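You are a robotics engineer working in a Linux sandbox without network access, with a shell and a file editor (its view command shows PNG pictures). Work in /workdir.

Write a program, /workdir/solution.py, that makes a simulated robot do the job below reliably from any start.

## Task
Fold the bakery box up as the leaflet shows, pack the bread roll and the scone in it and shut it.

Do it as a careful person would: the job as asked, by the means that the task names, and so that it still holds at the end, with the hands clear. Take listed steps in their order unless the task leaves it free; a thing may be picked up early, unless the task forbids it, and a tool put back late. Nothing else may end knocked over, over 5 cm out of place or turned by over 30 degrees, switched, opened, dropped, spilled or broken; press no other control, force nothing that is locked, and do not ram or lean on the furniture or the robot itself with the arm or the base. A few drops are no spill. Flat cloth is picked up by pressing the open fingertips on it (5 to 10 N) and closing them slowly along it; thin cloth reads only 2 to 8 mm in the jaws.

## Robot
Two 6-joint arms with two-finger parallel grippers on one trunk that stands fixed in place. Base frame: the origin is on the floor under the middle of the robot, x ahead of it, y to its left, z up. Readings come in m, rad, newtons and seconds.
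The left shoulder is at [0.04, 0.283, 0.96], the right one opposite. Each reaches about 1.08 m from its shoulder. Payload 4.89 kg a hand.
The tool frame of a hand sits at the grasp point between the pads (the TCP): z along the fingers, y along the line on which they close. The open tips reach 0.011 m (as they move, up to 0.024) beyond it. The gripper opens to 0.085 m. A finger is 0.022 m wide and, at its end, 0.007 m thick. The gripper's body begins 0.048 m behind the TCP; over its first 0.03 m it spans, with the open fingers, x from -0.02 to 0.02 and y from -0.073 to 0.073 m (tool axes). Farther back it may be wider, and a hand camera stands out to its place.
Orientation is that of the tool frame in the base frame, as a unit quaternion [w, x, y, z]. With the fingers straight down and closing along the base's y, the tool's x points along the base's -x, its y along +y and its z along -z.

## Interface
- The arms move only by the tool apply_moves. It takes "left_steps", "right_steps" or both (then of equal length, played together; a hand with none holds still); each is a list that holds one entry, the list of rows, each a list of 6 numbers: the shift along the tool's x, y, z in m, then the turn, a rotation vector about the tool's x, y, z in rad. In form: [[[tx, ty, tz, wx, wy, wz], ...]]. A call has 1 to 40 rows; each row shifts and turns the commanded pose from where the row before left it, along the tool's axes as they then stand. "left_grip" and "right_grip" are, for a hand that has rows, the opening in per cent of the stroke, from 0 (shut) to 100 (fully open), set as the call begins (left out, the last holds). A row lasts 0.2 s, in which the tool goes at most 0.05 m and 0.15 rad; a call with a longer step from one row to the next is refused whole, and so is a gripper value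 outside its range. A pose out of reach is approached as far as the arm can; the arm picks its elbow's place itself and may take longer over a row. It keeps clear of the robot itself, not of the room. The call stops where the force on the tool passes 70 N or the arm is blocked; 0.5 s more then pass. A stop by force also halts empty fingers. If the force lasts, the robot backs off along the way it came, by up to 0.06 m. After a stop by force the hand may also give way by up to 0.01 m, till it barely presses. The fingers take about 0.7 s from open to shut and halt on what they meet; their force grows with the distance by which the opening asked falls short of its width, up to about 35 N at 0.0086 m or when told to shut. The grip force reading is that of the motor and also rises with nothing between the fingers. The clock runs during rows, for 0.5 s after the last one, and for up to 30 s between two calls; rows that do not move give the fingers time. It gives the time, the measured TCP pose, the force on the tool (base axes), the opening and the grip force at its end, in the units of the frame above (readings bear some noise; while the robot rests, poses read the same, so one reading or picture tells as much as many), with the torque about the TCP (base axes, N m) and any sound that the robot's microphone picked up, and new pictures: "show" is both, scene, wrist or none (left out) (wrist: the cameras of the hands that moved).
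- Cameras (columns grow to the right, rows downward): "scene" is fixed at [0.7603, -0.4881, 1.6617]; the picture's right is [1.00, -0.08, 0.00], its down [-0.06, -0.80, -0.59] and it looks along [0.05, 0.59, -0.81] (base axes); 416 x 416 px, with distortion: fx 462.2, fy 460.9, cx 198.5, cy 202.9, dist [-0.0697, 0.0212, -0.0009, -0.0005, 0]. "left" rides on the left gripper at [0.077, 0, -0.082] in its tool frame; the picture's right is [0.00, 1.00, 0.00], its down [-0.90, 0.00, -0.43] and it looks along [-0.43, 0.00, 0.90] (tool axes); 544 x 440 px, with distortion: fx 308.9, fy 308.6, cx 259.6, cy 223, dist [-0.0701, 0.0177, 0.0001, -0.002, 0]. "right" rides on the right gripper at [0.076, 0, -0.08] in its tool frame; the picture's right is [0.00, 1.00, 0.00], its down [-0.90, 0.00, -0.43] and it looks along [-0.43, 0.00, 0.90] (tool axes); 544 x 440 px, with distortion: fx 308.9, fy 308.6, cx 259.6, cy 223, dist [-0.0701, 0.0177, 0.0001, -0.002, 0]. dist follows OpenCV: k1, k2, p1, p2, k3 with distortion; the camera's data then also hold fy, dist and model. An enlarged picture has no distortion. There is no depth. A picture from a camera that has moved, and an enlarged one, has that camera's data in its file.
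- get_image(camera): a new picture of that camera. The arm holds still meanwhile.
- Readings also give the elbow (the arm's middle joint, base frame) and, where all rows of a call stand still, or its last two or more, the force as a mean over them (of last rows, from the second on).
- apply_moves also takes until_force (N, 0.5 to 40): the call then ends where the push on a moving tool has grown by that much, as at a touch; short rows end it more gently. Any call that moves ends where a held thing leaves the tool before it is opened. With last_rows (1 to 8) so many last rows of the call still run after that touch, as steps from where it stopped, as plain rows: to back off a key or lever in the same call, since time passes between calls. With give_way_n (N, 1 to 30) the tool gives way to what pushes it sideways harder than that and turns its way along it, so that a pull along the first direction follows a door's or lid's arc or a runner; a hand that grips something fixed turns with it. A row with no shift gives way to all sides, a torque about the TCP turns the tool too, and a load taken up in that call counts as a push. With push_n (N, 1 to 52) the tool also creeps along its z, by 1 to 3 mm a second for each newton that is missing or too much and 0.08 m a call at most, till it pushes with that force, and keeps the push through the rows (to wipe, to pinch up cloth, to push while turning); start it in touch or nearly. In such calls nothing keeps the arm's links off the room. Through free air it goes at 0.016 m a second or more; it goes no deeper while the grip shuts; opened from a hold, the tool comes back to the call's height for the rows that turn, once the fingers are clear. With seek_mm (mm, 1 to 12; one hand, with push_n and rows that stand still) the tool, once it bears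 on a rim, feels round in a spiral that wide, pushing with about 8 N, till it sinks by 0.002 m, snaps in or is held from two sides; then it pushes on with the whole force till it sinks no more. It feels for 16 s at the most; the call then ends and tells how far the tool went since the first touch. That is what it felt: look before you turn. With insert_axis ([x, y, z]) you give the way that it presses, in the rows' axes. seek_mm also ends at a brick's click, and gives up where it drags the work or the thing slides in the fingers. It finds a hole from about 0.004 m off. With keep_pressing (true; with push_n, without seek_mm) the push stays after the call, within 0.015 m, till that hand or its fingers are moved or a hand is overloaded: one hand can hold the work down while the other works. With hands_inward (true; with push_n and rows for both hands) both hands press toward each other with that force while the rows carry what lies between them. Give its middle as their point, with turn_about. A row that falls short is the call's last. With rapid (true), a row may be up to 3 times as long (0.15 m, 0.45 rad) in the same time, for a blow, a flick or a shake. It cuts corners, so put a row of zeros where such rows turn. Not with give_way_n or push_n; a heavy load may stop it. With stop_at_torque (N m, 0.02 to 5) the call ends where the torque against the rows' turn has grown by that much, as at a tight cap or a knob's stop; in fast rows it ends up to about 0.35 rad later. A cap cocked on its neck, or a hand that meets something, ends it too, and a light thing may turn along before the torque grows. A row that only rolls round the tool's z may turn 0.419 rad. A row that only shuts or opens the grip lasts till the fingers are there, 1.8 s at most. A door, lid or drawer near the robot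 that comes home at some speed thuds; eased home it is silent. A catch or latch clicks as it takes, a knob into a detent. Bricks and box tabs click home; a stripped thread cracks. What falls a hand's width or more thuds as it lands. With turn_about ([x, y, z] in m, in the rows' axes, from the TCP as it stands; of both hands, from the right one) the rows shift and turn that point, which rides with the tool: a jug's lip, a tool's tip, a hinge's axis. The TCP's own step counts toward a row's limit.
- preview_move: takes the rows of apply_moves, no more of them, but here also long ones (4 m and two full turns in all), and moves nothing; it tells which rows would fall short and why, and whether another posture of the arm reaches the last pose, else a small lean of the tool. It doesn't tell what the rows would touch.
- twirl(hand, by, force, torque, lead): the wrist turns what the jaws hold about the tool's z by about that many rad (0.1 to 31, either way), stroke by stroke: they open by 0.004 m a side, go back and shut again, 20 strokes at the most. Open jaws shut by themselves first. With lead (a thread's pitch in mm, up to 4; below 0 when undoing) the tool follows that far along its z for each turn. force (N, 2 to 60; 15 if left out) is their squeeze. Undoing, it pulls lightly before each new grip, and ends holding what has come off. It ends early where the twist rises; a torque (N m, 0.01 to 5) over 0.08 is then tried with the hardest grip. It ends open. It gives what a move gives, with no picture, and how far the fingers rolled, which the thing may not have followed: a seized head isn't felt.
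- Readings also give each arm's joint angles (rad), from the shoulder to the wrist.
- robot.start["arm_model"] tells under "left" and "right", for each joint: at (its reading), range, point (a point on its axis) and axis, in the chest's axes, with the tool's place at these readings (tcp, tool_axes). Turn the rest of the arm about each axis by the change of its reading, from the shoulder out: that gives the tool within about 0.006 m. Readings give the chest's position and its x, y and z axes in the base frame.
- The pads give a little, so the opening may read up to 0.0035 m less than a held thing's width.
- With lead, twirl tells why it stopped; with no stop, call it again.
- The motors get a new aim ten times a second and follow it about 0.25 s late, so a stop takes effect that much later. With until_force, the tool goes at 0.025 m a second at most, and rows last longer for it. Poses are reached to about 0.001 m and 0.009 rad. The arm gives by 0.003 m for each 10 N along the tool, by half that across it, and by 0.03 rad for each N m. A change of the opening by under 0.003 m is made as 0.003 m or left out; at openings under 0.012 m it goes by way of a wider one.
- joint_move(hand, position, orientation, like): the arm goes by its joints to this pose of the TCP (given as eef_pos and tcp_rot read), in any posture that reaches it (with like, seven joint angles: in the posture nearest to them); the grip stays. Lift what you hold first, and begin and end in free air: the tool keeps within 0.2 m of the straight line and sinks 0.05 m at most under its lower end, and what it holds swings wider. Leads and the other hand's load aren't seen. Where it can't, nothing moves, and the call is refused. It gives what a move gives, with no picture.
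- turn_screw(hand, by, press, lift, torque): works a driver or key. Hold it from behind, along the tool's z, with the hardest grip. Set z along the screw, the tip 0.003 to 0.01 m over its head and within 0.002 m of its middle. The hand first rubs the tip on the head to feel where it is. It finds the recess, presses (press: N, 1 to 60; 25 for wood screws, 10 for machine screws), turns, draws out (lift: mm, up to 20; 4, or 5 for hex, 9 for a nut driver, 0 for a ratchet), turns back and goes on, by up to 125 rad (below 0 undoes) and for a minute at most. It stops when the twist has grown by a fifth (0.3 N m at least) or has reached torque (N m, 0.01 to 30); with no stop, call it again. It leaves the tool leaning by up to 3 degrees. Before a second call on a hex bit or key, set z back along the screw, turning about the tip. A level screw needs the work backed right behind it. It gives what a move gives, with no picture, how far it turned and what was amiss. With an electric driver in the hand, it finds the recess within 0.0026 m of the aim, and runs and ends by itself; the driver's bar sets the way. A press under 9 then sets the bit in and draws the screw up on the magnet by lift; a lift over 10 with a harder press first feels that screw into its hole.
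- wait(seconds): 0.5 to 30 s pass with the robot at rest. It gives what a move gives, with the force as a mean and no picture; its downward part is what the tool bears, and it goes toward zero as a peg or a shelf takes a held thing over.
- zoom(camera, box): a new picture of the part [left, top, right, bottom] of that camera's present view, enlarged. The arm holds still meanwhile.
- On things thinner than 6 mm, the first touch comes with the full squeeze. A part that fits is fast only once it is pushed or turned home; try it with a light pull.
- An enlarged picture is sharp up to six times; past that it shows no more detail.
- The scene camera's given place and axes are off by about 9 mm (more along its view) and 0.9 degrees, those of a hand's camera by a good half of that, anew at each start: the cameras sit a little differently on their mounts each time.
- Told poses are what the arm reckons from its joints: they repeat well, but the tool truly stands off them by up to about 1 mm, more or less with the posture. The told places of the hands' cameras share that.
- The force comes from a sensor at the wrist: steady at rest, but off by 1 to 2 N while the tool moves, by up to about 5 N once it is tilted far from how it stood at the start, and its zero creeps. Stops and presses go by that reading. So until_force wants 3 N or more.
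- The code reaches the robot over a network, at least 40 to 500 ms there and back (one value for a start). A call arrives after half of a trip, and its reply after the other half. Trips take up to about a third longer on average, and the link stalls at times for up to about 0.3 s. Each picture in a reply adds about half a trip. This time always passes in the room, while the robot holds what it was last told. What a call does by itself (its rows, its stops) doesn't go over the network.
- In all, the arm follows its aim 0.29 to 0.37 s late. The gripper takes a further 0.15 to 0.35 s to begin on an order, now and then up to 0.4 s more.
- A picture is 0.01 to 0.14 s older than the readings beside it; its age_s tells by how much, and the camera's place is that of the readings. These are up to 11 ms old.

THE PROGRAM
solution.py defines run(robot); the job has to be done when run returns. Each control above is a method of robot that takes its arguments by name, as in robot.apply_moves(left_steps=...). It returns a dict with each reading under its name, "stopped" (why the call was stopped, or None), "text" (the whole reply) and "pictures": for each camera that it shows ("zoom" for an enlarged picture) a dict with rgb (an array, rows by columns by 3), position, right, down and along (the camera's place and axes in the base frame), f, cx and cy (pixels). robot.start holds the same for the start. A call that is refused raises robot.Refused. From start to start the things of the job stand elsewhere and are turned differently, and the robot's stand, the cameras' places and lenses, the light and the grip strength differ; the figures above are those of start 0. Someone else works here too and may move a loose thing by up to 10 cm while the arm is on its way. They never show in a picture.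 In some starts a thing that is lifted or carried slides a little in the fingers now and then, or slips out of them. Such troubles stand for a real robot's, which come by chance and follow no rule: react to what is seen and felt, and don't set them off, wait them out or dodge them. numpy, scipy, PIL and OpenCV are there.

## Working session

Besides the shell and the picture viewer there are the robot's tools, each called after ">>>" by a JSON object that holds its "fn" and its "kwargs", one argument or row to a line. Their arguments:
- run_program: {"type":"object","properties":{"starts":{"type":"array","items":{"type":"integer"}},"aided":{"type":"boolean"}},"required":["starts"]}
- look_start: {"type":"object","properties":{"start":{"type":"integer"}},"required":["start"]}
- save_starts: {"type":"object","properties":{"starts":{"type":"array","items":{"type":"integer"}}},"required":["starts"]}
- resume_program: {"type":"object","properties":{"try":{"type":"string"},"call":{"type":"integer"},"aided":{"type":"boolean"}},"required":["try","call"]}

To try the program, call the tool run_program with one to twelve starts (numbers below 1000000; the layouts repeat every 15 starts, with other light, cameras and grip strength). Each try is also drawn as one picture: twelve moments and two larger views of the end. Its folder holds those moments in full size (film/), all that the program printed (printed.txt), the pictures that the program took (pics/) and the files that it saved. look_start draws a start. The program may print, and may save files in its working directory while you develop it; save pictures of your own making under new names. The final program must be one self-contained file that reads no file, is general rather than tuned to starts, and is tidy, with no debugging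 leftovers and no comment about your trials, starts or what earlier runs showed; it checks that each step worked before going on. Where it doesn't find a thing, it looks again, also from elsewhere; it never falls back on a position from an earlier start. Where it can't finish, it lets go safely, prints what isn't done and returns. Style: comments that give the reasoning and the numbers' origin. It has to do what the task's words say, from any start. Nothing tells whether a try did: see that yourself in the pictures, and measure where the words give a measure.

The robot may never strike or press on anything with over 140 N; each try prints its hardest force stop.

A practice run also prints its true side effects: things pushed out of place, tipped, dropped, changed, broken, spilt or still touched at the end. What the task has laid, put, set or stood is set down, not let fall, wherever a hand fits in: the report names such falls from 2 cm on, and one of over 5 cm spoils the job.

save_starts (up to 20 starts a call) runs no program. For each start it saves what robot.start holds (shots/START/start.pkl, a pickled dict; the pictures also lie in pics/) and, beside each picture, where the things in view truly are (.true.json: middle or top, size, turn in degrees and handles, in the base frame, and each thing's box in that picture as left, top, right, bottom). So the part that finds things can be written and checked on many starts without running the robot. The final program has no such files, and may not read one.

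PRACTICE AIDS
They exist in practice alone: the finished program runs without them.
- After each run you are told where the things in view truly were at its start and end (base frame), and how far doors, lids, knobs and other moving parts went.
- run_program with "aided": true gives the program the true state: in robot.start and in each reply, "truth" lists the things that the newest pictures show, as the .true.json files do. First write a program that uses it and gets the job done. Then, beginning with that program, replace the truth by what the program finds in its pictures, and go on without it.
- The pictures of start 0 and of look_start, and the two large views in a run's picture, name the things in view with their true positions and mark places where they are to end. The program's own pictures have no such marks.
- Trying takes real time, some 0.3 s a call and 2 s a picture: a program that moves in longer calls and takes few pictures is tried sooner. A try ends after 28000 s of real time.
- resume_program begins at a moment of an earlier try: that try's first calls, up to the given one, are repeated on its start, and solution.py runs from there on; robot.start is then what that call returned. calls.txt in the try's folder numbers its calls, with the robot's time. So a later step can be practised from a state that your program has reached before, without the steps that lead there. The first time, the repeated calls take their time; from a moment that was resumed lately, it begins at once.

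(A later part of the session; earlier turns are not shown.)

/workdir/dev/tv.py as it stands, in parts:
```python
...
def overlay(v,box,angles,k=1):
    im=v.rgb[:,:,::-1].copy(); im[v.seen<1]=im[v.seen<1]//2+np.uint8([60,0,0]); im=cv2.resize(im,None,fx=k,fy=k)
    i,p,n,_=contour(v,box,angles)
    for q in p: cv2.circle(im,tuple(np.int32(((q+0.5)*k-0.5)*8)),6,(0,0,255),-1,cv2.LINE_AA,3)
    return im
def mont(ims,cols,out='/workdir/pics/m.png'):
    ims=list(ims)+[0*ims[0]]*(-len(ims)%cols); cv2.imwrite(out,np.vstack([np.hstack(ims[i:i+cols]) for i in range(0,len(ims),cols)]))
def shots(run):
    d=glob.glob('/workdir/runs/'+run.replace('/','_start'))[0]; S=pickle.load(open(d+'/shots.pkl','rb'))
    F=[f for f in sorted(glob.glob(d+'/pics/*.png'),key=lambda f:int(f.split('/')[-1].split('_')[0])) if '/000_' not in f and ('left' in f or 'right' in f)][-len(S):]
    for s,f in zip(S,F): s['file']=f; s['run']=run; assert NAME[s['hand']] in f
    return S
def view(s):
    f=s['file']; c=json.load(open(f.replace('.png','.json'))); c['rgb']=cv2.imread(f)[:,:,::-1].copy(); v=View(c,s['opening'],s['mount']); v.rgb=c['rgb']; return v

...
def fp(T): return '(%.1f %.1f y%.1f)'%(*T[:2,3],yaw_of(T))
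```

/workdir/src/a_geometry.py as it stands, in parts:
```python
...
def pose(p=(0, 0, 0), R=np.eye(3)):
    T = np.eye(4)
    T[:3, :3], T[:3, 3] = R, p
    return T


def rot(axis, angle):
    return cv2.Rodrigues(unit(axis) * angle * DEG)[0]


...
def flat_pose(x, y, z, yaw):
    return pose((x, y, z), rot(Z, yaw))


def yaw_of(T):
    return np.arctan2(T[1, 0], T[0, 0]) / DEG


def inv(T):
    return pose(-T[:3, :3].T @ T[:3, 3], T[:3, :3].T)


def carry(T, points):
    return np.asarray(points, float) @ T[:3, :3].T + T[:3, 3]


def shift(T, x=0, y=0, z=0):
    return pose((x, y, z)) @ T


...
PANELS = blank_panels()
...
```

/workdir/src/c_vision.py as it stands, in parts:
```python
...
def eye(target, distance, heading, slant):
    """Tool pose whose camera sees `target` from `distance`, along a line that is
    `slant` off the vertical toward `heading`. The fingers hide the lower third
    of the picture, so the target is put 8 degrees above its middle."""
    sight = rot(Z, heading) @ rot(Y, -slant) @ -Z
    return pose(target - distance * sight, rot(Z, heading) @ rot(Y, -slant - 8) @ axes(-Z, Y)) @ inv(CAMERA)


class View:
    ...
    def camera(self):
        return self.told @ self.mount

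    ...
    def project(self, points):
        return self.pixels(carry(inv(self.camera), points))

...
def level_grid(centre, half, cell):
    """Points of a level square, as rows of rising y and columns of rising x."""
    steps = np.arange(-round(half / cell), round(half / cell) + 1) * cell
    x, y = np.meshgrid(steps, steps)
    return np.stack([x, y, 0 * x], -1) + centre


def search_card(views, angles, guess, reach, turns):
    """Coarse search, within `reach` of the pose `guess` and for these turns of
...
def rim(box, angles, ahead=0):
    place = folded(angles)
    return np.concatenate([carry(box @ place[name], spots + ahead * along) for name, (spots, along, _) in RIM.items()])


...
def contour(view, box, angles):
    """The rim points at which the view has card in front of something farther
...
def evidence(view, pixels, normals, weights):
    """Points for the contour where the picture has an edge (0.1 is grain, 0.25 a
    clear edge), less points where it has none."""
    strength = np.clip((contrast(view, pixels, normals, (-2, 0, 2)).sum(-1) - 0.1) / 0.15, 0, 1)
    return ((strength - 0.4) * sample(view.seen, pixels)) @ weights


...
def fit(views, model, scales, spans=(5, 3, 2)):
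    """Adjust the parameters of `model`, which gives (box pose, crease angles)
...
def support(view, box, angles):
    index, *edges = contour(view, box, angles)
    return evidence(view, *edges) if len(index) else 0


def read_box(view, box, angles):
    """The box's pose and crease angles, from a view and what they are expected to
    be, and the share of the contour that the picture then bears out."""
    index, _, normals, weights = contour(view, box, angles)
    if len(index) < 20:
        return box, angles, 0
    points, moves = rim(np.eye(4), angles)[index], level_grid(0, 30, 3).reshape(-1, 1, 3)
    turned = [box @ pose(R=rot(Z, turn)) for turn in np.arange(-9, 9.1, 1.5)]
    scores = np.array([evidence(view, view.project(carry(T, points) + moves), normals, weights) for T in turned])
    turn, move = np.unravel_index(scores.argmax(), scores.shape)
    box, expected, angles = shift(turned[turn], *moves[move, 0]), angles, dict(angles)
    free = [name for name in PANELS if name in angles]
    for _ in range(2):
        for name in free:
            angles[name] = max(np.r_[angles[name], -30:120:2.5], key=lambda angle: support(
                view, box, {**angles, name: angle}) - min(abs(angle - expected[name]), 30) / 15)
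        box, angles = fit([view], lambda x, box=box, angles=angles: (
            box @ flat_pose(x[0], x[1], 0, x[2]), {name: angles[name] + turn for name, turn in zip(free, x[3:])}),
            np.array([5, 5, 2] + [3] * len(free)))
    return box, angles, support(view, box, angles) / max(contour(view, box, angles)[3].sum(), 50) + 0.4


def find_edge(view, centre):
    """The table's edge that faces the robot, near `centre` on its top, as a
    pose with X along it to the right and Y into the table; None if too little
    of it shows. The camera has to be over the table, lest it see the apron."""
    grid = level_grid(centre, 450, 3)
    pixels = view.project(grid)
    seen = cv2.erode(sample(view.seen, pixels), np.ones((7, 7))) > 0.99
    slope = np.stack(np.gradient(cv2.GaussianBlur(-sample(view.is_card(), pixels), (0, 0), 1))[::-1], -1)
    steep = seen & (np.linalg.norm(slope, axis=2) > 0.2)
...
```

```bash
cd /workdir; cat dev/ops.py; python3 tools/tr.py 037/14 60 150
```

```text
EDGE=-25
def lean(s,t,x=(0,-1,0)):
    """tool whose body lies toward t (x mirrored for side s) from its tip"""
    return frame([-s*t[0],-t[1],-t[2]],x=[s*x[0],x[1],x[2]])
def drag(b,h,goal):
    R=frame([0,0,-1],x=[0,-1,0])
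    for k in range(3):
        b.B=b.truebox(); G=np.linalg.inv(b.B)@goal; d,a=gap(G,np.eye(4))
        if d<2.5 and a<1.5*D: break
        b.travel({h:tip([0,10,15],R,76)},grip={h:76})
        P=tip([0,10,1.5-6],R,76); b.go({h:P},step=5,hold=1); b.rep('pressed',h)
        b.go({h:G@P},step=10,turn=0.04,hold=1); b.rep('dragged',h)
        b.go({h:shift(G@P,z=25)})
    b.B=b.truebox()
def pin(x,y,tilt,w=68,z=0):
    return tip([x,y,1.5+z],lean(1,(0,-np.sin(tilt*D),np.cos(tilt*D))),w,at=(11,0,0))
def key(K,a):
    K=np.array(K,float); return [np.interp(a,K[:,0],K[:,i]) for i in range(1,K.shape[1])]
def sweep(s,panel,K,a,rest={},rock=0,off=0):
    k=key(K,a+rock); T=rocked(rock)@folded({**rest,panel:a})[panel]
    return touch(T,(s*k[0],k[1]),lean(s,k[2:5],k[5:8] or T[:3,2]*[s,1,1]),gapmm=off)
def rocked(a): return turn([0,EDGE,0],[1,0,0],a)
KB=[(45,45,91,0.71,0.48,0.5,0,-0.7,0.7),(65,45,93,0.71,0.46,0.52,0,-0.9,0.4),(90,45,93,0.68,0.4,0.6,0,-1,0),(120,45,93,0.62,0.35,0.7,0,-1,0),(146,45,93,0.66,0.25,0.7,0,-1,0)]
KF=[(-20,45,-85,0.4,-0.58,0.7,0.5,0.5,0),(45,45,-90,0.4,-0.58,0.7,0.5,0.5,0),(90,45,-93,0.45,-0.4,0.8,0.5,0.5,0),(146,45,-93,0.5,-0.2,0.84,0.5,0.5,0)]
def clamp(z,a=0): return rocked(a)@tip([20,-10,1.5+z],lean(1,(0.34,0,0.94),(-1,0,0)),62,at=(-11,0,0))
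def back_wall(b):
    s=-1; P=lambda a,r=0,off=0:sweep(s,'B',KB,a,rock=r,off=off)
    out=P(0,45,20)@pose([0,0,-110])
    b.go({s:shift(b.aim(s),z=80)})
    b.travel({s:out},grip={s:0})
    b.travel({1:clamp(60)},grip={1:62})
    b.go({1:clamp(5)})
    b.go({1:[clamp(-5)]+[clamp(-5,a) for a in np.linspace(0,45,12)]},step=4,hold=2); b.rep('rocked',1)
    b.go({s:[P(0,45,20),P(0,45,9)]},step=20,hold=2); b.rep('under',s)
    for R in ((45,30),(30,15),(15,0)):
        R=np.linspace(*R,5)
        b.go({1:[clamp(-8+r/15,r) for r in R],s:[P(70-r*70/45,r) for r in R]},hold=2); b.rep('rock %d'%R[-1],1,s)
    def arc(*A,**kw):
        for a0,a1 in zip(A,A[1:]):
            b.go({s:[P(a) for a in np.linspace(a0,a1,2+int(abs(a1-a0)/6))]},step=10,hold=2); b.rep('B %d'%a1,s)
    arc(70,82); b.wait(5); arc(82,55)
    b.go({s:P(45,0,14)}); b.rep('back',s)
    b.go({1:clamp(30)}); b.rep('free',1)
    b.travel({1:pin(0,-3,45,z=25)},grip={1:68}); b.go({1:pin(0,-3,45,z=-9)},step=5,hold=2); b.rep('pinned',1,s)
    arc(55,90,153)
    b.wait(12); b.rep('dwelt',s,1)
    arc(153,80); b.expect(B=85,lid=-10)
    b.go({s:shift(b.aim(s),s*100,10,40)}); b.rep('away',1)
def arc(b,s,P,*A,tag='',step=10,d=8):
    for a0,a1 in zip(A,A[1:]):
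        b.go({s:[P(a) for a in np.linspace(a0,a1,2+int(abs(a1-a0)/d))]},step=step,hold=2); b.rep('%s %d'%(tag,a1),s)
KF=[(0,40,-90,0,-0.55,0.83,1,0,0),(45,40,-90,0.05,-0.55,0.83,1,0,0),(90,45,-93,0.25,-0.4,0.88,1,0,0),(146,48,-93,0.45,-0.2,0.87,1,0,0)]
pinB=lambda z:pin(42,10,10,50,z)
def pinC(s,z): return tip([s*55,-3,1.5+z],lean(s,(0.26,0,0.966),(1,0,0)),28,at=(11,0,0))
def front_wall(b):
    s=-1; P=lambda a:sweep(s,'F',KF,a)
    b.go({1:pin(0,-3,45,z=15)}); b.go({1:pinB(15)},grip={1:50}); b.go({1:pinB(-9)},step=5,hold=1)
    b.go({s:shift(b.aim(s),0,0,50)})
    b.travel({s:shift(P(0),0,-32,70)}); b.go({s:[shift(P(0),0,-32,-28),shift(P(0),0,-5,-28)]}); b.rep('under',s,1)
    b.go({s:P(0)},step=8,hold=2); b.rep('up',s)
    arc(b,s,P,0,150,tag='F'); b.wait(12); b.rep('dwelt',s)
    arc(b,s,P,150,70); b.go({s:shift(b.aim(s),0,-15,60)})
KE={'fe':[(0,108,-66,0.3,-0.28,0.91,0,-1,0),(160,108,-66,0.35,-0.2,0.91,0,-1,0)],
    'be':[(0,108,66,0.72,0.2,0.66,0,-1,0),(45,108,66,0.72,0.1,0.68,0,-1,0),(90,108,66,0.6,-0.15,0.78,0,-1,0),(160,108,66,0.42,-0.3,0.85,0,-1,0)]}
def ears(b,s):
    n='lr'[s>0]; st={'F':85,'B':83}
    for e in ('be','fe'):
        P=lambda a,off=0:sweep(s,n+e,KE[e],a,st,off=off)
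        b.go({s:shift(b.aim(s),z=max(0,110-b.aim(s)[2,3]))})
        out=P(0,12)@pose([0,0,-70])
        b.travel({s:shift(out,z=120-out[2,3])},grip={s:0}); b.go({s:[out,P(0,12),P(0)]})
        arc(b,s,P,0,152,tag=n+e); b.wait(5); arc(b,s,P,152,65); b.expect(**{n+e:88})
        b.go({s:P(65)@pose([0,0,-70])})
def hold_base(b,s):
    b.go({s:shift(b.aim(s),z=max(0,110-b.aim(s)[2,3]))})
    b.travel({s:pinC(s,90)},grip={s:28}); b.go({s:pinC(s,5)}); b.go({s:pinC(s,-9)},step=5,hold=1); b.rep('held',s)
def tilt_out(s,t,f=0): return lean(s,(np.sin(t*D),-np.tan(f*D),np.cos(t*D)))
def side_pose(s,ow,roll,r,y,t,w,f=0,off=0):
    n='lr'[s>0]; T=folded({n+'ow':ow,n+'wt':roll/2,n+'iw':roll/2})[n+'iw']
    return touch(T,(s*(139.5+r),y),tilt_out(s,t,f),w,off,sides=(s,))
def cup(s,roll,r,t,c=1.0):
    n='lr'[s>0]; T=folded({n+'ow':90,n+'wt':roll/2,n+'iw':roll/2})[n+'iw']
    Q=ap(T,[s*(139.5+r),0,-MID]); w=(81.45+c-s*Q[0])/np.cos(t*D)
    return tip(Q,tilt_out(s,t),w,at=(0,s*w/2,0)),w
def up(b,s,z=110): b.go({s:shift(b.aim(s),z=max(0,z-b.aim(s)[2,3]))})
def repush(b,s):
    for n,K,a0,d in (('F',KF,62,(20,-30,50)),('B',KB,62,(110,10,30))):
        P=lambda a,off=0:sweep(s,n,K,a,off=off)
        up(b,s); out=shift(P(a0),s*d[0],d[1],d[2])
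        b.travel({s:shift(out,z=max(0,120-out[2,3]))},grip={s:0}); b.go({s:[out,P(a0)]}); b.rep('at',s)
        arc(b,s,P,a0,94,tag=n); b.wait(2); arc(b,s,P,94,75); b.expect(**{n:87}); b.go({s:out})
def side_wall(b,s):
    n='lr'[s>0]
    def lift(ow,y,t,f): return tip([s*(74.5+111.3*np.cos(ow*D)),y,111.3*np.sin(ow*D)-33],tilt_out(s,t,f))
    T0=lift(0,-44,35,8)
    up(b,s); b.travel({s:shift(T0,s*30,0,120)},grip={s:0})
    b.go({s:shift(T0,s*30)}); b.go({s:T0},step=10,hold=1); b.rep('under',s)
    b.go({s:[lift(*k) for k in ((10,-44,35,8),(20,-44,37,8),(28,-40,40,6),(37,-20,43,3))]+[side_pose(s,45,0,28,0,45,0)]},step=10,hold=1); b.rep('45',s)
    b.go({s:side_pose(s,50,0,28,0,45,48)},grip={s:48},step=8,hold=2)
    K=[(60,0,32,45),(75,0,36,45),(90,0,38,45),(90,15,38,45),(90,30,36,45),(90,45,34,45),(90,60,32,45),(90,75,30,45),(90,90,29,45),(90,100,31,40),(90,110,35,35),(90,122,42,25)]
    b.go({s:[side_pose(s,ow,roll,r,0,t,48) for ow,roll,r,t in K]},step=8,hold=2); b.rep('rolled',s)
    for roll,t in ((135,20),(145,15),(155,10),(165,5),(173,0),(180,0)):
        T,w=cup(s,roll,41,t); b.go({s:T},step=4,turn=0.05,grip={s:w},hold=3); b.rep('cup%d'%roll,s)
    b.expect(**{n+'ow':90,n+'wt':90,n+'iw':90})
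    b.grip(s,3)
    b.rep('w3',s); b.grip(s,30); b.rep('open',s)
def straddle(s,z): return tip([s*78.3,-5,1.5+z],lean(s,(0,-0.1,1)),30,at=(11,0,0))
def hold_side(b,s):
    up(b,s); b.travel({s:straddle(s,70)},grip={s:30}); b.go({s:straddle(s,5)}); b.go({s:straddle(s,-9)},step=5,hold=1); b.rep('held',s)
DOWN=lambda yaw=0:rot([0,0,1],yaw)@frame([0,0,-1],x=[0,-1,0])
def top_press(b,s):
    P=lambda z:tip([s*78,0,55.5+z],DOWN())
    b.go({s:P(25)},grip={s:0},hold=2); b.go({s:[P(2),P(-5)]},step=4,hold=2); b.rep('top',s); b.go({s:P(25)}); b.rep('top off',s)
LID={'B':90,'lid':0}
def lid_grip(s,u,w=0,lid=0):
    T=folded({**LID,'lid':lid})['lid']
    return tip(ap(T,[s*25,105.1+u,0]),frame(-T[:3,1],x=[s,0,0]),w)
def hold_lid(b,s):
    up(b,s,150); b.travel({s:shift(lid_grip(s,155),y=35)},grip={s:80}); b.go({s:[shift(lid_grip(s,120),y=35),shift(lid_grip(s,105),y=25)]},step=25)
    b.go({s:[shift(lid_grip(s,105),y=-8),shift(lid_grip(s,80),y=-8)]},grip={s:22},step=12); b.expect(lid=0,B=90)
    b.go({s:lid_grip(s,80)},grip={s:0},hold=3); b.rep('lid held',s)
def free_lid(b,s):
    b.grip(s,40); b.go({s:lid_grip(s,160)},step=25); b.go({s:shift(b.aim(s),s*170,-60,0)})
KW=[(0,104,163,0.82,0.3,0.48,0,-1,0),(45,104,163,0.85,0.1,0.52,0,-1,0),(90,104,163,0.8,-0.25,0.55,0,-1,0),(165,104,163,0.6,-0.6,0.53,0,-1,0)]
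def wing(b,s):
    n='lr'[s>0]+'lw'; P=lambda a,off=0:sweep(s,n,KW,a,LID,off=off)
    out=shift(P(0,12),s*50,0,20)
    b.travel({s:shift(out,z=60)},grip={s:0}); b.go({s:[out,P(0,12),P(0)]})
    arc(b,s,P,0,90,163,tag=n); b.wait(5); arc(b,s,P,163,70); b.expect(**{n:95}); b.go({s:P(70)@pose([0,0,-70])})
def rim(s,z): return tip([s*76.5,-10,58+z],lean(s,(0.47,0,0.88),(1,0,0)),50,at=(-11,0,0))
def hold_rim(b,s):
    b.travel({s:shift(rim(s,30),s*25)},grip={s:50}); b.go({s:rim(s,4)},step=15); b.go({s:rim(s,-7)},step=4,hold=1); b.rep('rim',s)
def flap_grip(lid,a,d=16,w=6):
    T=folded({**LID,'lid':lid,'tuck':a})['tuck']
    return tip(ap(T,[25,204.9+d,0]),frame(-T[:3,1],x=[1,0,0]),w)
def flap(b):
    s=1; b.grip(s,6); b.go({s:flap_grip(0,0)},step=15)
    b.go({s:[flap_grip(-30*k,112*k) for k in np.linspace(0,1,15)]},hold=1); b.rep('flap',s); b.wait(4)
    b.go({s:[flap_grip(-30+14*k,112-50*k) for k in np.linspace(0,1,7)]}); b.rep('flap back',s); b.expect(tuck=62,lid=-13)
    b.grip(s,30); b.go({s:b.aim(s)@pose([0,0,-50])}); b.rep('flap free',s)
WV=30
def vcup(lid,a,d,tilt,w=WV,x=20):
    """front fingertip's pad edge on the flap's outer face, d from its crease"""
    T=folded({**LID,'lid':lid,'tuck':a})['tuck']
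    R=lean(1,(0,-np.sin(tilt*D),np.cos(tilt*D)),(1,0,0)); sg=-np.sign(R[1,1])
    return touch(T,(x,204.9+d),R,w,sides=(sg,))
def tuck(b):
    s=1; R=lean(1,(0,0,1),(1,0,0)); sg=-np.sign(R[1,1]); at=(0,sg*(WV/2+3.5),0)
    P=lambda y,z:tip([20,y,z],R,WV,at)
    b.travel({s:P(40,215)},grip={s:WV}); b.go({s:[P(125,215),P(125,132)]}); b.rep('behind',s,-1)
    b.go({s:[P(60,134),P(20,132)]},step=12,hold=1); b.rep('wipe',s,-1)
    b.go({s:[P(-15,126),vcup(46,62,20,-8)]},step=10,hold=1); b.rep('over',s)
    b.go({s:[vcup(46+6*k,62+48*k,20+5*k,-8+25*k) for k in np.linspace(0,1,8)]},step=8,hold=1); b.rep('cupped',s,-1)
    Q=lambda l,t:tip(ap(folded({**LID,'lid':l})['lid'],[20,204.9-25,-MID]),lean(1,(0,-np.sin(t*D),np.cos(t*D)),(1,0,0)),WV,(0,-sg*WV/2,0))
    b.go({s:[Q(l,l-35) for l in np.linspace(53,62,4)]},step=6,hold=1); b.rep('entering',s)
    b.go({s:[Q(l,l-35) for l in np.linspace(64,70,4)]},step=6,hold=1); b.rep('entered',s)
    b.go({s:[Q(72,24),Q(76,12),Q(83,3),Q(90,-2)]},step=6,turn=0.07,hold=1); b.rep('shut',s)
    b.go({s:shift(b.aim(s),z=-3)},hold=1); b.rep('pressed',s); b.wait(12); b.rep('dwelt',s)
    b.go({s:shift(b.aim(s),z=40)},step=5,hold=3); b.rep('released',s)
def pack(b,name,at,yaw,test=False):
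    s=1; th=b.truth[name]; c=ap(np.linalg.inv(b.B),np.array(th['centre'])*1000); wd=th['size'][0]*1000
    P=lambda z:tip([c[0],c[1],24+z],DOWN(),wd)
    up(b,s,160); b.travel({s:P(140)},grip={s:80}); b.go({s:P(45)},show='wrist'); b.go({s:P(0)},step=15,hold=1)
    w=wd+9
    while w>wd-12:
        r=b.grip(s,w,hold=5); f=r['right_finger_force']; print('  cmd %.1f w %.1f f %.1f'%(w,b.W(s),f),b.F(s))
        if f>2.5: break
        w-=3.1
    b.go({s:P(90)},step=15,hold=3,show='wrist'); print('lifted',b.F(s),b.W(s),b.last['right_finger_force'],b.truth[name]['centre'])
    Q=lambda z:tip([*at,15.5+z],DOWN(yaw),wd)
    b.go({s:[shift(P(90),y=at[1]-c[1]),Q(100)]},step=25); b.go({s:Q(5)},step=15); b.go({s:Q(0)},step=3,hold=2); b.rep('down',s)
    b.grip(s,w+7); b.go({s:Q(100)},step=15,show='wrist'); print(name,ap(np.linalg.inv(b.B),np.array(b.truth[name]['centre'])*1000)); b.rep('packed',s)
  # locate n=128 box err (-0.5 0.9 -0.6 y-0.5) edge err 1.1 z-0.6 y-0.17
===== 2 fold the back wall up
62  back_wall:263>press:254 R[9 -10 93] w61.9/0.1 |  (0.5 -0.9 y0.5)   
63  back_wall:263>press:254 R[9 -10 25] |     
64  back_wall:263>press:255 R[9 -10 6] F0,-2,13 w63.6/3.0 |     
65  fold_back:354>back_wall:264 L[-123 132 115] F0,-2,1 w0.0/13.8 |     
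66  fold_back:354>back_wall:265 R[9 -19 15] F-2,-10,13 |  (0.6 -8.9 y0.5)t42   
67  fold_back:354>back_wall:266 L[-45 70 68] | B3 lw2    
68  fold_back:354>back_wall:268 L[-45 77 37] R[9 -9 5] F1,-1,18 | B70 lw. (0.5 -0.9 y0.5)   
69  back_wall:272>swing:250 L[-45 68 41] | B82    
70 wait fold_back:354>back_wall:273 |     
71  back_wall:274>swing:250 L[-45 84 28] F0,-2,0 | B55    
72  fold_back:354>back_wall:275 L[-45 97 11] F0,-2,1 | B42    
73  fold_back:354>back_wall:276 R[9 -10 35] w61.2/0.1 |     STOP let go
74  fold_back:354>back_wall:276 |  (0.5 -1.9 y0.5)   
75  back_wall:277>press:254 R[0 4 29] F0,0,2 w67.9/0.0 |     
76  back_wall:277>press:255 R[-1 5 10] F2,2,24 w69.6/5.5 |  (0.5 -2.9 y0.5)   
77  back_wall:278>swing:250 L[-45 63 43] | B87    
78  back_wall:278>swing:250 L[-46 20 29] F0,8,6 | B145 lbe-13 lid-33 rbe-13 (0.5 -2.9 y1.5)   
79 wait fold_back:354>back_wall:279 R[-1 4 10] F1,-1,24 | B146 lbe-18 lid-34 rbe-18    
80  back_wall:280>swing:250 L[-45 69 41] F0,-2,1 | B83 lbe-7 lid-16 rbe-7    
81  fold_back:354>back_wall:282 L[-145 79 81] |     
82  fold_back:354>back_wall:283 R[1 5 24] w67.2/0.0 |     STOP let go
83  fold_back:354>back_wall:283 |     
  # locate n=71 box err (-0.2 -1.7 -0.6 y0.3) edge err 1.1 z-0.6 y-0.17
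===== 3 fold the front wall up
90  fold_front:358>front_wall:289 R[99 -122 98] w0.0/19.1 |  (0.0 0.0 y0.0)   
91  front_wall:290>press:254 L[-41 20 90] w50.4/0.1 |     
92  front_wall:290>press:254 L[-42 21 24] |     
93  front_wall:290>press:255 L[-41 21 4] F-1,-3,21 |     
94  fold_front:358>front_wall:291 R[40 -96 -39] F1,-4,1 |     
95  fold_front:358>front_wall:292 R[40 -91 -12] F0,-2,-1 | F27    
96  front_wall:293>swing:250 R[47 -20 30] F-3,-5,5 | F146 lfe-16 rfe-16 (0.0 1.0 y0.0)   
97 wait fold_front:358>front_wall:294 | lfe-20 rfe-20    
98  front_wall:295>swing:250 R[43 -77 35] | F87 lfe-8 rfe-8    
99  fold_front:358>front_wall:297 R[122 -93 115] |     
102  look_at_box:40>look:33 L[-42 21 89] |     STOP let go
  # locate n=71 box err (0.7 -2.3 -0.6 y0.5) edge err 1.1 z-0.6 y-0.17
===== 4 fold one side's ears in
107  hold_side:300>press:254 L[-78 6 87] w30.4/0.0 |  (0.0 0.0 y0.0)   
108  hold_side:300>press:254 L[-78 6 23] |     
109  hold_side:300>press:255 L[-77 6 2] F-1,-2,21 w34.0/4.3 | B82    
110  fold_ears:363>ear:305 R[147 64 101] w0.0/18.9 |     
111  fold_ears:363>ear:305 L[-77 6 2] F0,-1,21 w31.6/3.6 R[147 64 69] |     
112  fold_ears:363>ear:306 R[108 65 14] | B85 rbe9    
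113  ear:307>swing:250 R[58 29 19] | B76 rbe147 (-0.0 -1.0 y0.0)   
114 wait fold_ears:363>ear:308 |     
115  ear:309>swing:250 R[102 31 19] | B74 rbe86    
116  fold_ears:363>ear:311 R[141 16 74] |     
117  fold_ears:364>ear:305 R[141 17 101] |     
118  fold_ears:364>ear:305 R[129 -99 99] |     
119  fold_ears:364>ear:305 R[129 -98 77] |     
120  fold_ears:364>ear:306 R[108 -65 14] F0,-2,1 | rfe.    
121  ear:307>swing:250 R[58 -27 20] | F82 rfe149    
122 wait fold_ears:364>ear:308 | F81    
123  ear:309>swing:250 R[102 -31 19] | F80 rfe87    
124  fold_ears:364>ear:311 R[125 -49 83] |     
125  fold_ears:365 L[-79 5 80] w28.3/0.0 |  (-1.0 -1.0 y0.0)   STOP let go
126  fold_ears:365 L[-78 6 86] |     
  # locate n=44 box err (0.3 13.7 -0.6 y-2.1) edge err 1.1 z-0.6 y-0.17
===== 5 fold the other side's ears in
133  hold_side:300>press:254 R[78 6 87] w30.4/0.1 |  (0.0 0.0 y0.0)   
134  hold_side:300>press:254 R[78 6 22] |     
135  hold_side:300>press:255 R[77 7 3] F2,-2,24 w24.0/8.7 |  (1.0 -0.0 y0.0)   
136  fold_ears:363>ear:305 L[-147 64 101] w0.0/19.3 R[78 7 2] F0,-2,23 w31.6/3.9 |     
137  fold_ears:363>ear:305 L[-147 64 69] |     
138  fold_ears:363>ear:306 L[-108 64 15] R[78 7 2] F3,-2,23 | B31 lbe-2 (2.0 1.0 y-1.0)   
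139  ear:307>swing:250 L[-57 29 20] | B43 lbe-4    
140 wait fold_ears:363>ear:308 |     
141  ear:309>swing:250 L[-102 31 19] |     
142  fold_ears:363>ear:311 L[-141 17 74] |     
143  fold_ears:364>ear:305 L[-141 17 101] |     
144  fold_ears:364>ear:305 L[-129 -98 99] |     
145  fold_ears:364>ear:305 L[-129 -99 77] |     
146  fold_ears:364>ear:306 L[-108 -65 15] | lfe-5    
147  ear:307>swing:250 L[-58 -27 20] | F81 lfe153    
148 wait fold_ears:364>ear:308 |     
149  ear:309>swing:250 L[-102 -32 19] | F79 lfe.    
150  fold_ears:364>ear:311 L[-124 -49 83] |     
```

View /workdir/start0/pics/000_scene.png

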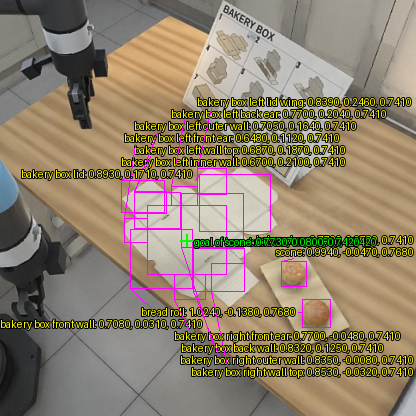

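```bash
cd /workdir; for s in 5 0 9; do echo "--- $s"; python3 tools/tr.py 037/$s 10 66 | cut -c1-170; done; cat /tmp/t2.py
```

```text
--- 5
  # locate n=193 box err (-3.4 -0.9 7.3 y-0.5) edge err 0.0 z0.0 y0.00
13  find_both_pastries:98>look:33 R[68 -326 342] |  (3.4 0.9 y0.5)   
  # survey box err (-3.4 -0.9 7.3 y-0.5) edge err -1.1 z7.3 y-0.40
  # pastries [[ 799. -373.  777.]
===== 1 draw the blank to the table's edge
16  bring_to:232>drag:194 R[0 9 136] w76.3/0.1 |     
17  bring_to:232>drag:194 R[-0 10 92] |     
18  feel_table:216>feel_down:208 R[-0 10 27] |     
19  feel_table:216>feel_down:210 R[0 10 -5] |     STOP touch
20  feel_table:216>feel_down:212 |     
21  bring_to:232>drag:198 R[-0 10 7] |  (3.4 0.9 y0.5)   
22  bring_to:232>drag:199 R[0 10 1] F-2,-1,11 w78.0/4.3 |     
23  bring_to:232>drag:200 R[-16 22 2] w76.3/0.3 |  (-9.5 8.7 y-3.5)   STOP let go
24  bring_to:232>drag:200 L[-163 328 242] R[-138 12 2] |  (-43.5 28.5 y-13.5)   
25  bring_to:232>drag:202 R[1 10 16] |  (-7.3 105.9 y71.4)   
  # locate n=19 box err (-78.7 37.6 7.3 y-41.6) edge err -0.4 z0.3 y-0.40
31  drag:193>park:48 L[-195 292 239] |  (0.0 0.0 y0.0)   
32  bring_to:232>drag:194 R[0 10 135] w75.9/0.1 |     
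33  bring_to:232>drag:194 R[0 10 92] |     
34  bring_to:232>drag:198 R[0 10 7] |     
35  bring_to:232>drag:199 R[0 10 -5] |     
36  bring_to:232>drag:200 R[-89 -35 -6] F-2,4,11 w78.0/4.9 |  (-66.1 -59.8 y-41.0)   
37  bring_to:232>drag:202 R[-0 10 15] w75.6/0.0 |  (30.3 24.1 y30.4)   STOP let go
38  bring_to:232>drag:202 L[-347 13 246] |     
  # locate n=85 box err (2.6 -0.2 0.3 y-0.8) edge err -1.1 z0.3 y-0.40
44  bring_to:232>drag:194 R[0 10 135] w76.3/0.0 |  (-2.6 0.2 y0.8)   
45  bring_to:232>drag:194 R[0 10 91] |     
46  bring_to:232>drag:198 R[0 10 7] |     
47  bring_to:232>drag:199 R[0 10 1] F0,-4,14 |     
48  bring_to:232>drag:200 R[-37 5 1] F0,0,2 w75.9/0.6 |  (-34.7 -8.2 y-8.2)   STOP let go
49  bring_to:232>drag:200 L[-377 90 239] R[-36 5 1] F-1,0,12 w78.4/5.2 |     
50  bring_to:232>drag:202 R[-0 10 14] w75.6/0.0 |  (6.5 -0.0 y21.4)   STOP let go
51  bring_to:232>drag:202 L[-339 -82 239] |     
  # locate n=90 box err (3.1 0.4 0.3 y-0.6) edge err -1.0 z0.3 y-0.40
56  bring_to:232>drag:194 R[0 9 136] w76.3/0.0 |  (-3.1 -0.4 y0.6)   
57  bring_to:232>drag:194 R[0 9 92] |     
58  bring_to:232>drag:198 R[-0 10 7] |     
59  bring_to:232>drag:199 R[-0 10 1] F-1,-4,13 w78.0/5.6 |     
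60  bring_to:232>drag:200 R[-5 13 1] F1,2,12 |  (-6.6 -1.3 y-0.4)   
61  bring_to:232>drag:202 R[0 10 15] F0,-1,-2 w75.6/0.1 |  (3.5 -3.1 y20.4)   STOP let go
62  bring_to:232>drag:202 |     
  # locate n=94 box err (3.1 0.5 0.3 y-0.8) edge err -1.0 z0.3 y-0.40
--- 0
  # locate n=232 box err (-6.9 5.1 -4.0 y0.0) edge err 0.0 z0.0 y0.00
13  find_both_pastries:97>park:48 L[-410 21 239] |  (6.8 -5.1 y-0.0)   
  # survey box err (-6.9 5.1 -4.0 y0.0) edge err -0.4 z-4.0 y-0.07
  # pastries [[1030. -140.  766.]
===== 1 draw the blank to the table's edge
18  bring_to:232>drag:194 L[-1 11 137] w76.4/0.0 |     
19  bring_to:232>drag:194 L[0 10 92] |     
20  feel_table:216>feel_down:208 L[-0 10 27] |     
21  feel_table:216>feel_down:210 L[-0 10 6] |     STOP touch
22  feel_table:216>feel_down:212 |     
23  bring_to:232>drag:198 |  (6.8 -5.1 y-0.0)   
24  bring_to:232>drag:199 L[0 10 1] F-1,-2,11 |     
25  bring_to:232>drag:200 L[-32 -117 -3] F0,3,9 w80.0/3.6 |  (-22.2 -123.4 y5.0)   
26  bring_to:232>drag:202 L[1 10 15] w75.6/0.1 |  (10.3 3.2 y-2.9)   STOP let go
27  bring_to:232>drag:202 R[128 -279 238] |     
  # locate n=140 box err (-6.3 5.8 -4.0 y-0.3) edge err -0.4 z0.2 y-0.07
32  look_at_box:40>look:33 L[18 78 290] |  (6.3 -5.8 y0.3)   
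  # locate n=95 box err (3.2 0.7 -4.0 y0.1) edge err -0.4 z0.2 y-0.07
  # calibrate box err (-1.0 0.1 -4.0 y-0.9) edge err -0.4 z0.2 y-0.07
  # mounts [(array([-4.8, -7. , -2.3]), array([-0.17, -0.21,  0.61])), (array([ 1.4, -5.4, -6.7]), array([-0.49,  0.06,  0.55]))]
51  bring_to:232>drag:194 R[1 10 136] w76.4/0.1 |  (1.0 -0.1 y0.9)   
52  bring_to:232>drag:194 R[0 10 91] |     
53  bring_to:232>drag:198 R[0 10 7] |     
54  bring_to:232>drag:199 R[0 11 6] F-1,-7,20 w79.2/9.8 |     
55  bring_to:232>drag:200 R[-7 8 7] F3,-1,12 |  (-3.1 -1.8 y1.9)   
56  bring_to:232>drag:202 R[1 10 15] w76.4/0.1 |  (5.3 1.1 y-1.9)   STOP let go
57  bring_to:232>drag:202 L[-319 167 235] |     
  # locate n=102 box err (-1.0 -3.6 0.2 y-0.8) edge err -0.4 z0.2 y-0.07
62  bring_to:232>drag:194 R[0 10 136] w76.4/0.0 |  (1.0 3.7 y0.8)   
63  bring_to:232>drag:194 R[0 9 91] |     
64  bring_to:232>drag:198 R[0 10 8] |     
65  bring_to:232>drag:199 R[0 10 2] F-1,-6,14 w78.1/6.1 |     
66  bring_to:232>drag:200 R[-3 12 2] F2,-4,13 |  (0.1 5.7 y1.8)   
--- 9
  # locate n=195 box err (-7.8 2.7 3.2 y-0.1) edge err 0.0 z0.0 y0.00
13  find_both_pastries:98>look:33 R[314 -105 329] |  (7.8 -2.7 y0.1)   
  # survey box err (-7.8 2.7 3.2 y-0.1) edge err 1.9 z3.2 y-0.26
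  # pastries [[ 890. -332.  773.]
===== 1 draw the blank to the table's edge
16  bring_to:232>drag:194 R[-0 10 136] w76.4/0.2 |     
17  bring_to:232>drag:194 R[-0 10 92] |     
18  feel_table:216>feel_down:208 R[-0 10 27] |     
19  feel_table:216>feel_down:210 R[0 10 -1] |     STOP touch
20  feel_table:216>feel_down:212 |     
21  bring_to:232>drag:198 R[-1 9 8] |  (7.8 -2.7 y0.1)   
22  bring_to:232>drag:199 R[-0 10 2] F0,-1,9 |     
23  bring_to:232>drag:200 R[-93 -85 2] F1,2,5 |  (-61.2 -88.1 y-12.9)   
24  bring_to:232>drag:202 R[0 9 16] |  (29.8 17.0 y3.3)   
  # locate n=112 box err (-7.7 -2.9 3.2 y0.0) edge err 2.1 z0.5 y-0.26
30  look_at_box:38>park:48 R[331 -170 238] |  (7.7 2.9 y-0.0)   
  # locate n=116 box err (-7.3 -2.5 3.2 y-0.1) edge err 2.0 z0.5 y-0.26
  # calibrate box err (-0.8 -0.2 3.2 y0.1) edge err 0.3 z3.2 y-0.12
  # mounts [(array([-0.1, -2.6,  9.2]), array([-0.32,  0.33,  0.25])), (array([-4.2, -2.7, -0.2]), array([-0.79, -0.26, -0.34]))]
50  bring_to:232>drag:194 R[-0 9 135] w76.0/0.0 |  (0.8 0.2 y-0.1)   
51  bring_to:232>drag:194 R[0 10 91] |     
52  bring_to:232>drag:198 R[-1 9 7] |     
53  bring_to:232>drag:199 R[-1 10 -1] F0,-2,7 |     
54  bring_to:232>drag:200 R[-29 -6 -1] F1,2,8 |  (-19.9 -13.7 y-3.1)   
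55  bring_to:232>drag:202 R[-0 9 15] |  (8.8 3.6 y0.1)   
  # locate n=142 box err (-1.0 -0.1 3.2 y0.3) edge err 0.4 z3.2 y-0.12
60  bring_to:232>drag:194 R[-0 9 135] w76.4/0.1 |  (1.0 0.1 y-0.3)   
61  bring_to:232>drag:194 R[-0 9 91] |     
62  bring_to:232>drag:198 R[-0 9 7] |     
63  bring_to:232>drag:199 R[-0 9 -1] F1,-2,7 |     
64  bring_to:232>drag:200 R[-7 8 -1] F3,1,8 |  (-5.0 -1.9 y-0.3)   
65  bring_to:232>drag:202 R[-1 10 15] |  (2.8 1.6 y0.1)   
exec(open('/workdir/dev/tv.py').read())
rng=np.random.default_rng(0); ims=[]
for run in sys.argv[1:]:
  for s in shots(run):
    if s['step']<2: continue
    v=view(s); TA=s['true_angles']; exp=dict(s['angles'])
    for k,w in (('front ear','front'),('back ear','back')):
        for h in NAME:
            if w in exp: exp.setdefault((k,h),-5)
    t=time.time(); B,A,q=read_box(v,s['true_box']@flat_pose(*rng.uniform(-15,15,2),0,rng.uniform(-4,4)),exp)
    print(run,s['n'],fp(inv(s['true_box'])@B),'q%.2f'%q,' '.join('%s%.0f/%.0f'%(short(k),A[k],TA.get(k,999)) for k in A if abs(A[k]-TA.get(k,999))>3),'%.1fs'%(time.time()-t))
    ims.append(overlay(v,B,A))
mont(ims[:12],4)
```

```bash
cd /workdir; python3 - <<'E'
import re
p='src/c_vision.py'; s=open(p).read()
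old=s[s.index('def read_box('):s.index('def find_edge(')]
new='''def read_box(view, box, angles, moved=()):
    """The box's pose and crease angles, from a view and what they are expected to
    be, and the share of the contour that the picture then bears out. The creases
    in `moved` may stand at any angle, the others within some degrees."""
    index, _, normals, weights = contour(view, box, angles)
    if len(index) < 20:
        return box, angles, 0
    points, moves = rim(np.eye(4), angles)[index], level_grid(0, 30, 3).reshape(-1, 1, 3)
    turned = [box @ pose(R=rot(Z, turn)) for turn in np.arange(-9, 9.1, 1.5)]
    scores = np.array([evidence(view, view.project(carry(T, points) + moves), normals, weights) for T in turned])
    turn, move = np.unravel_index(scores.argmax(), scores.shape)
    box, expected, angles = shift(turned[turn], *moves[move, 0]), angles, dict(angles)
    free = [name for name in PANELS if name in angles]
    for _ in range(2):
        for name in [name for name in free if name in moved]:
            angles[name] = max(np.r_[angles[name], -30:120:2.5], key=lambda angle: support(
                view, box, {**angles, name: angle}) - min(abs(angle - expected[name]), 30) / 15)
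        box, angles = fit([view], lambda x, box=box, angles=angles: (
            box @ flat_pose(x[0], x[1], 0, x[2]), {name: angles[name] + turn for name, turn in zip(free, x[3:])}),
            np.array([5, 5, 2] + [3] * len(free)))
    return box, angles, support(view, box, angles) / max(contour(view, box, angles)[3].sum(), 50) + 0.4


'''
open(p,'w').write(s.replace(old,new))
E
cat > /tmp/t6.py <<'E'
exec(open('/workdir/dev/tv.py').read())
EDGES={0:(45,458),4:(45,498),5:(0,500),7:(0,600),8:(0,600),9:(0,650),**{k:(0,550) for k in (1,2,3,6,13)},**{k:(0,400) for k in (10,11,12,14)}}
for run in sys.argv[1:]:
  a,d=EDGES[int(run.split('/')[1])%15]; E=flat_pose(0,0,740,a-90)@pose(d*Y)
  for s in shots(run):
    if s['step']>=2 or s['stack'][0:3]==['look','survey']: continue
    v=view(s); t=time.time(); T=shift(s['true_box'],z=s['box'][2,3]-740)
    sc,B0=search_card([v],{},T@flat_pose(60,-50,0,20),130,range(-40,41,5)); t1=time.time()-t
    B,A,q=read_box(v,B0,{}); t2=time.time()-t
    e=find_edge(v,T[:3,3])
    print(run,s['n'],s['stack'][1:3],'z%.0f'%(T[2,3]-740),'sc%.2f'%sc,fp(inv(T)@B0),fp(inv(T)@B),'q%.2f'%q,'%.1f %.1f'%(t1,t2),None if e is None else '%.1f %.2f'%(carry(inv(E),e[:3,3])[1],yaw_of(inv(E)@e)))
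E
python3 /tmp/t6.py 037/0 037/5 037/9 037/14
```

```text
037/0 12 ['find_table', 'survey'] z-20 sc0.64 (-11.1 8.6 y0.0) (-1.6 5.1 y0.5) q0.46 0.0 0.5 -2.9 -0.13
037/0 16 ['find_both_pastries', 'survey'] z-4 sc0.52 (0.1 10.1 y0.0) (1.8 11.5 y-0.2) q1.00 0.0 0.4 129.5 -98.41
037/0 31 ['look_at_box', 'check'] z-4 sc0.47 (-5.1 3.2 y0.0) (-6.3 5.9 y-0.3) q0.98 0.0 0.5 -1.3 -0.15
037/0 34 ['look_at_box', 'calibrate'] z-4 sc0.49 (3.2 6.5 y0.0) (2.3 8.2 y-0.3) q0.98 0.0 0.5 None
037/0 37 ['look_at_box', 'calibrate'] z-4 sc0.47 (-4.8 -2.4 y0.0) (-8.1 -1.8 y-0.3) q0.98 0.0 0.5 None
037/0 40 ['look_at_box', 'calibrate'] z-4 sc0.54 (-5.1 3.2 y0.0) (-5.8 6.0 y-0.3) q0.94 0.0 0.5 -0.0 -0.10
037/0 44 ['look_at_box', 'calibrate'] z-4 sc0.44 (3.8 -4.8 y0.0) (4.8 -1.7 y-0.3) q0.79 0.0 0.5 None
037/0 47 ['look_at_box', 'calibrate'] z-4 sc0.48 (0.8 -2.1 y0.0) (-4.2 1.4 y-0.6) q0.80 0.0 0.5 -17.5 -3.11
037/0 50 ['look_at_box', 'calibrate'] z-4 sc0.47 (3.5 0.9 y0.0) (0.2 3.0 y-0.6) q0.74 0.0 0.5 None
037/0 61 ['look_at_box', 'check'] z0 sc0.47 (-1.0 -4.0 y-0.0) (0.3 -2.5 y-0.6) q0.75 0.0 0.5 -9.0 -0.79
037/0 72 ['look_at_box', 'check'] z0 sc0.46 (-3.0 -5.8 y0.0) (0.0 -2.4 y-0.2) q0.75 0.1 0.5 -9.0 -0.82
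037/0 83 ['look_at_box', 'check'] z0 sc0.44 (-2.2 -4.7 y0.0) (-0.3 -2.5 y-0.8) q0.74 0.0 0.5 -8.9 -0.82
037/5 12 ['find_table', 'survey'] z4 sc0.66 (-0.7 0.9 y0.0) (-2.5 -0.9 y-0.5) q1.00 0.0 0.5 -1.4 -0.43
037/5 15 ['find_both_pastries', 'survey'] z7 sc0.41 (-0.7 0.9 y0.0) (1.3 -0.6 y-0.6) q1.00 0.0 0.3 2.0 -0.36
037/5 30 ['look_at_box', 'check'] z7 sc0.51 (-2.4 -3.8 y0.0) (-1.6 -2.7 y-0.5) q1.00 0.0 0.5 -1.6 -0.51
037/5 43 ['look_at_box', 'check'] z0 sc0.49 (0.2 -1.6 y0.0) (1.8 -3.3 y-0.5) q0.67 0.0 0.5 -2.2 -0.49
037/5 55 ['look_at_box', 'check'] z0 sc0.50 (1.4 -1.8 y-0.0) (2.5 -3.0 y-0.3) q0.67 0.0 0.5 -1.8 -0.50
037/5 66 ['look_at_box', 'check'] z0 sc0.50 (1.9 0.9 y0.0) (2.6 -2.9 y-0.5) q0.67 0.0 0.5 -1.6 -0.51
037/5 77 ['look_at_box', 'check'] z0 sc0.49 (1.9 0.9 y0.0) (2.4 -2.9 y-0.8) q0.67 0.0 0.5 -1.8 -0.51
037/5 88 ['look_at_box', 'check'] z0 sc0.51 (1.0 -0.1 y-0.0) (2.3 -3.0 y-0.4) q0.68 0.0 0.5 -1.8 -0.51
037/9 12 ['find_table', 'survey'] z4 sc0.66 (-8.1 2.8 y-0.0) (-7.6 3.1 y-0.1) q1.00 0.0 0.4 2.1 -0.30
037/9 15 ['find_both_pastries', 'survey'] z3 sc0.47 (-9.2 -1.0 y-0.0) (-6.4 1.1 y-0.1) q1.00 0.0 0.4 201.7 12.36
037/9 29 ['look_at_box', 'check'] z3 sc0.45 (-9.8 -6.3 y0.0) (-7.4 -2.0 y-0.0) q0.97 0.0 0.5 -2.0 -0.37
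037/9 33 ['look_at_box', 'calibrate'] z3 sc0.53 (-1.6 -2.7 y0.0) (2.9 -7.5 y0.6) q0.51 0.0 0.4 None
037/9 36 ['look_at_box', 'calibrate'] z3 sc0.51 (-1.4 1.3 y0.0) (-2.2 -2.3 y0.1) q0.52 0.0 0.5 None
037/9 39 ['look_at_box', 'calibrate'] z3 sc0.56 (2.6 1.1 y0.0) (5.7 -0.3 y0.6) q0.49 0.0 0.4 -3.4 -0.04
037/9 43 ['look_at_box', 'calibrate'] z3 sc0.49 (-5.4 1.5 y0.0) (-5.9 5.0 y-0.0) q1.00 0.0 0.4 None
037/9 46 ['look_at_box', 'calibrate'] z3 sc0.48 (2.0 -10.9 y0.0) (0.2 -7.7 y-0.0) q1.00 0.0 0.4 None
037/9 49 ['look_at_box', 'calibrate'] z3 sc0.51 (-9.6 -2.3 y0.0) (-7.1 -2.4 y-0.0) q1.00 0.0 0.5 -1.8 -0.37
037/9 59 ['look_at_box', 'check'] z3 sc0.50 (0.0 -2.0 y0.0) (-1.0 -0.2 y0.2) q0.98 0.0 0.4 0.3 -0.14
037/9 69 ['look_at_box', 'check'] z3 sc0.50 (0.0 -2.0 y0.0) (-0.8 -0.5 y-0.3) q0.99 0.0 0.4 0.1 -0.14
037/14 12 ['find_table', 'survey'] z5 sc0.63 (6.8 8.9 y-0.0) (3.6 9.0 y-0.5) q0.72 0.0 0.5 14.3 -0.65
037/14 16 ['find_both_pastries', 'survey'] z-1 sc0.52 (-5.6 6.4 y-0.0) (-2.1 3.9 y-0.1) q0.99 0.0 0.4 None
037/14 30 ['look_at_box', 'check'] z-1 sc0.54 (-4.0 2.0 y0.0) (-2.5 0.6 y-0.0) q0.97 0.0 0.5 1.5 -0.23
037/14 34 ['look_at_box', 'calibrate'] z-1 sc0.48 (12.0 2.0 y0.0) (9.7 4.0 y-0.4) q0.99 0.0 0.5 None
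037/14 37 ['look_at_box', 'calibrate'] z-1 sc0.45 (-8.0 6.0 y0.0) (-9.6 5.9 y-0.4) q1.00 0.0 0.5 None
037/14 40 ['look_at_box', 'calibrate'] z-1 sc0.52 (0.0 6.0 y0.0) (0.3 9.8 y-0.3) q0.80 0.0 0.5 12.8 -0.65
037/14 44 ['look_at_box', 'calibrate'] z-1 sc0.53 (0.0 2.0 y0.0) (-0.9 2.6 y-0.0) q0.99 0.0 0.5 None
037/14 47 ['look_at_box', 'calibrate'] z-1 sc0.52 (-4.0 -2.0 y0.0) (-2.2 -1.4 y-0.1) q1.00 0.0 0.5 None
037/14 50 ['look_at_box', 'calibrate'] z-1 sc0.60 (-4.0 2.0 y0.0) (-3.5 1.1 y-0.0) q0.99 0.0 0.5 None
037/14 61 ['look_at_box', 'check'] z-1 sc0.52 (0.0 -2.0 y0.0) (-0.5 0.0 y-0.5) q1.00 0.0 0.5 0.4 -0.12<string>:626: RuntimeWarning: invalid value encountered in divide
<string>:629: RuntimeWarning: invalid value encountered in divide
```

```bash
cd /workdir; cat > /tmp/t7.py <<'E'
exec(open('/workdir/dev/tv.py').read())
ims=[]
for run,n in (('037/0',50),('037/0',61),('037/14',50),('037/14',61),('037/9',39),('037/5',55)):
    s=[s for s in shots(run) if s['n']==n][0]; v=view(s); T=s['true_box']; B,A,q=read_box(v,T,{}); ims.append(overlay(v,B,A)); print(run,n,carry(inv(T),v.camera[:3,3]))
mont(ims,3)
E
python3 /tmp/t7.py; cat /tmp/t4.py
```

```text
037/0 50 [ -6.47  -8.98 312.6 ]
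037/0 61 [ -6.81 -25.6  339.94]
037/14 50 [ -3.6  43.9 327.8]
037/14 61 [  3.35 -18.74 335.14]
037/9 39 [ -8.38 -18.59 321.2 ]
037/5 55 [-11.35 -14.5  337.1 ]
exec(open('/workdir/dev/tv.py').read())
def calib(run):
    S=[s for s in shots(run) if 'calibrate' in s['stack']]; M={h:np.eye(4) for h in NAME}
    for s in S: s['mount']=M[s['hand']]
    V=[view(s) for s in S]; box=S[-1]['box']
    def model(x):
        for hand,error in zip(NAME,x[3:].reshape(2,6)): M[hand][:]=pose(error[:3],cv2.Rodrigues(error[3:]*DEG)[0])
        return box@flat_pose(x[0],x[1],0,x[2]),{}
    t=time.time(); B,_=fit(V,model,np.array([15,15,2]+[5,5,5,.6,.6,.6]*2),(16,9,5,3,2))
    print(run,fp(inv(S[-1]['true_box'])@B),'z%.1f'%B[2,3],[(m[:3,3].round(1),(turn_between(np.eye(4),m)/DEG).round(2)) for m in M.values()],'%.0fs'%(time.time()-t))
    return V,B
if __name__=='__main__':
  acc=[]
  for run in ('037/14','037/0','037/9'):
    V,B=calib(run)
    for v in V:
        g=level_grid(0,270,0.25); acc.append((sample(v.light+0*v.warm,v.project(carry(B,g+1.5*Z)))-np.median(v.light[v.is_card()>0.9]),sample(v.warm-v.wood,v.project(carry(B,g+1.5*Z))),sample(v.seen,v.project(carry(B,g+1.5*Z)))*(carry(B,g)[...,2]>0)))
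  L,W,Sn=map(np.array,zip(*acc)); W=(W*Sn).sum(0)/np.maximum(Sn.sum(0),1); L=(L*Sn).sum(0)/np.maximum(Sn.sum(0),1); W=(W+W[:,::-1])/2; L=(L+L[:,::-1])/2
  im=cv2.merge([np.clip(-W/0.5*255,0,255),np.clip(L*200+220,0,255),np.clip(L*200+220,0,255)]).astype(np.uint8)
  for o in OUTLINE.values():
    for p in o: cv2.circle(im,tuple(np.int32((p[:2]+270)*4*8)),16,(0,0,255),-1,cv2.LINE_AA,3)
  for x in range(0,260,10): cv2.line(im,(1080+4*x,0),(1080+4*x,2160),(0,0,0),1) if x%50==0 else None; cv2.line(im,(0,1080+4*x),(2160,1080+4*x),(0,0,0),1) if x%50==0 else None
  cv2.imwrite('/workdir/pics/m.png',im[1080+80:2150,1080+160:1080+820][::-1])
  c=max(cv2.findContours(np.uint8(W[1080:]<-0.22),cv2.RETR_EXTERNAL,cv2.CHAIN_APPROX_NONE)[0],key=len); c=cv2.approxPolyDP(c,1.6,True)[:,0]/4-[270,0]; print(c[c[:,0]>0].tolist())
```

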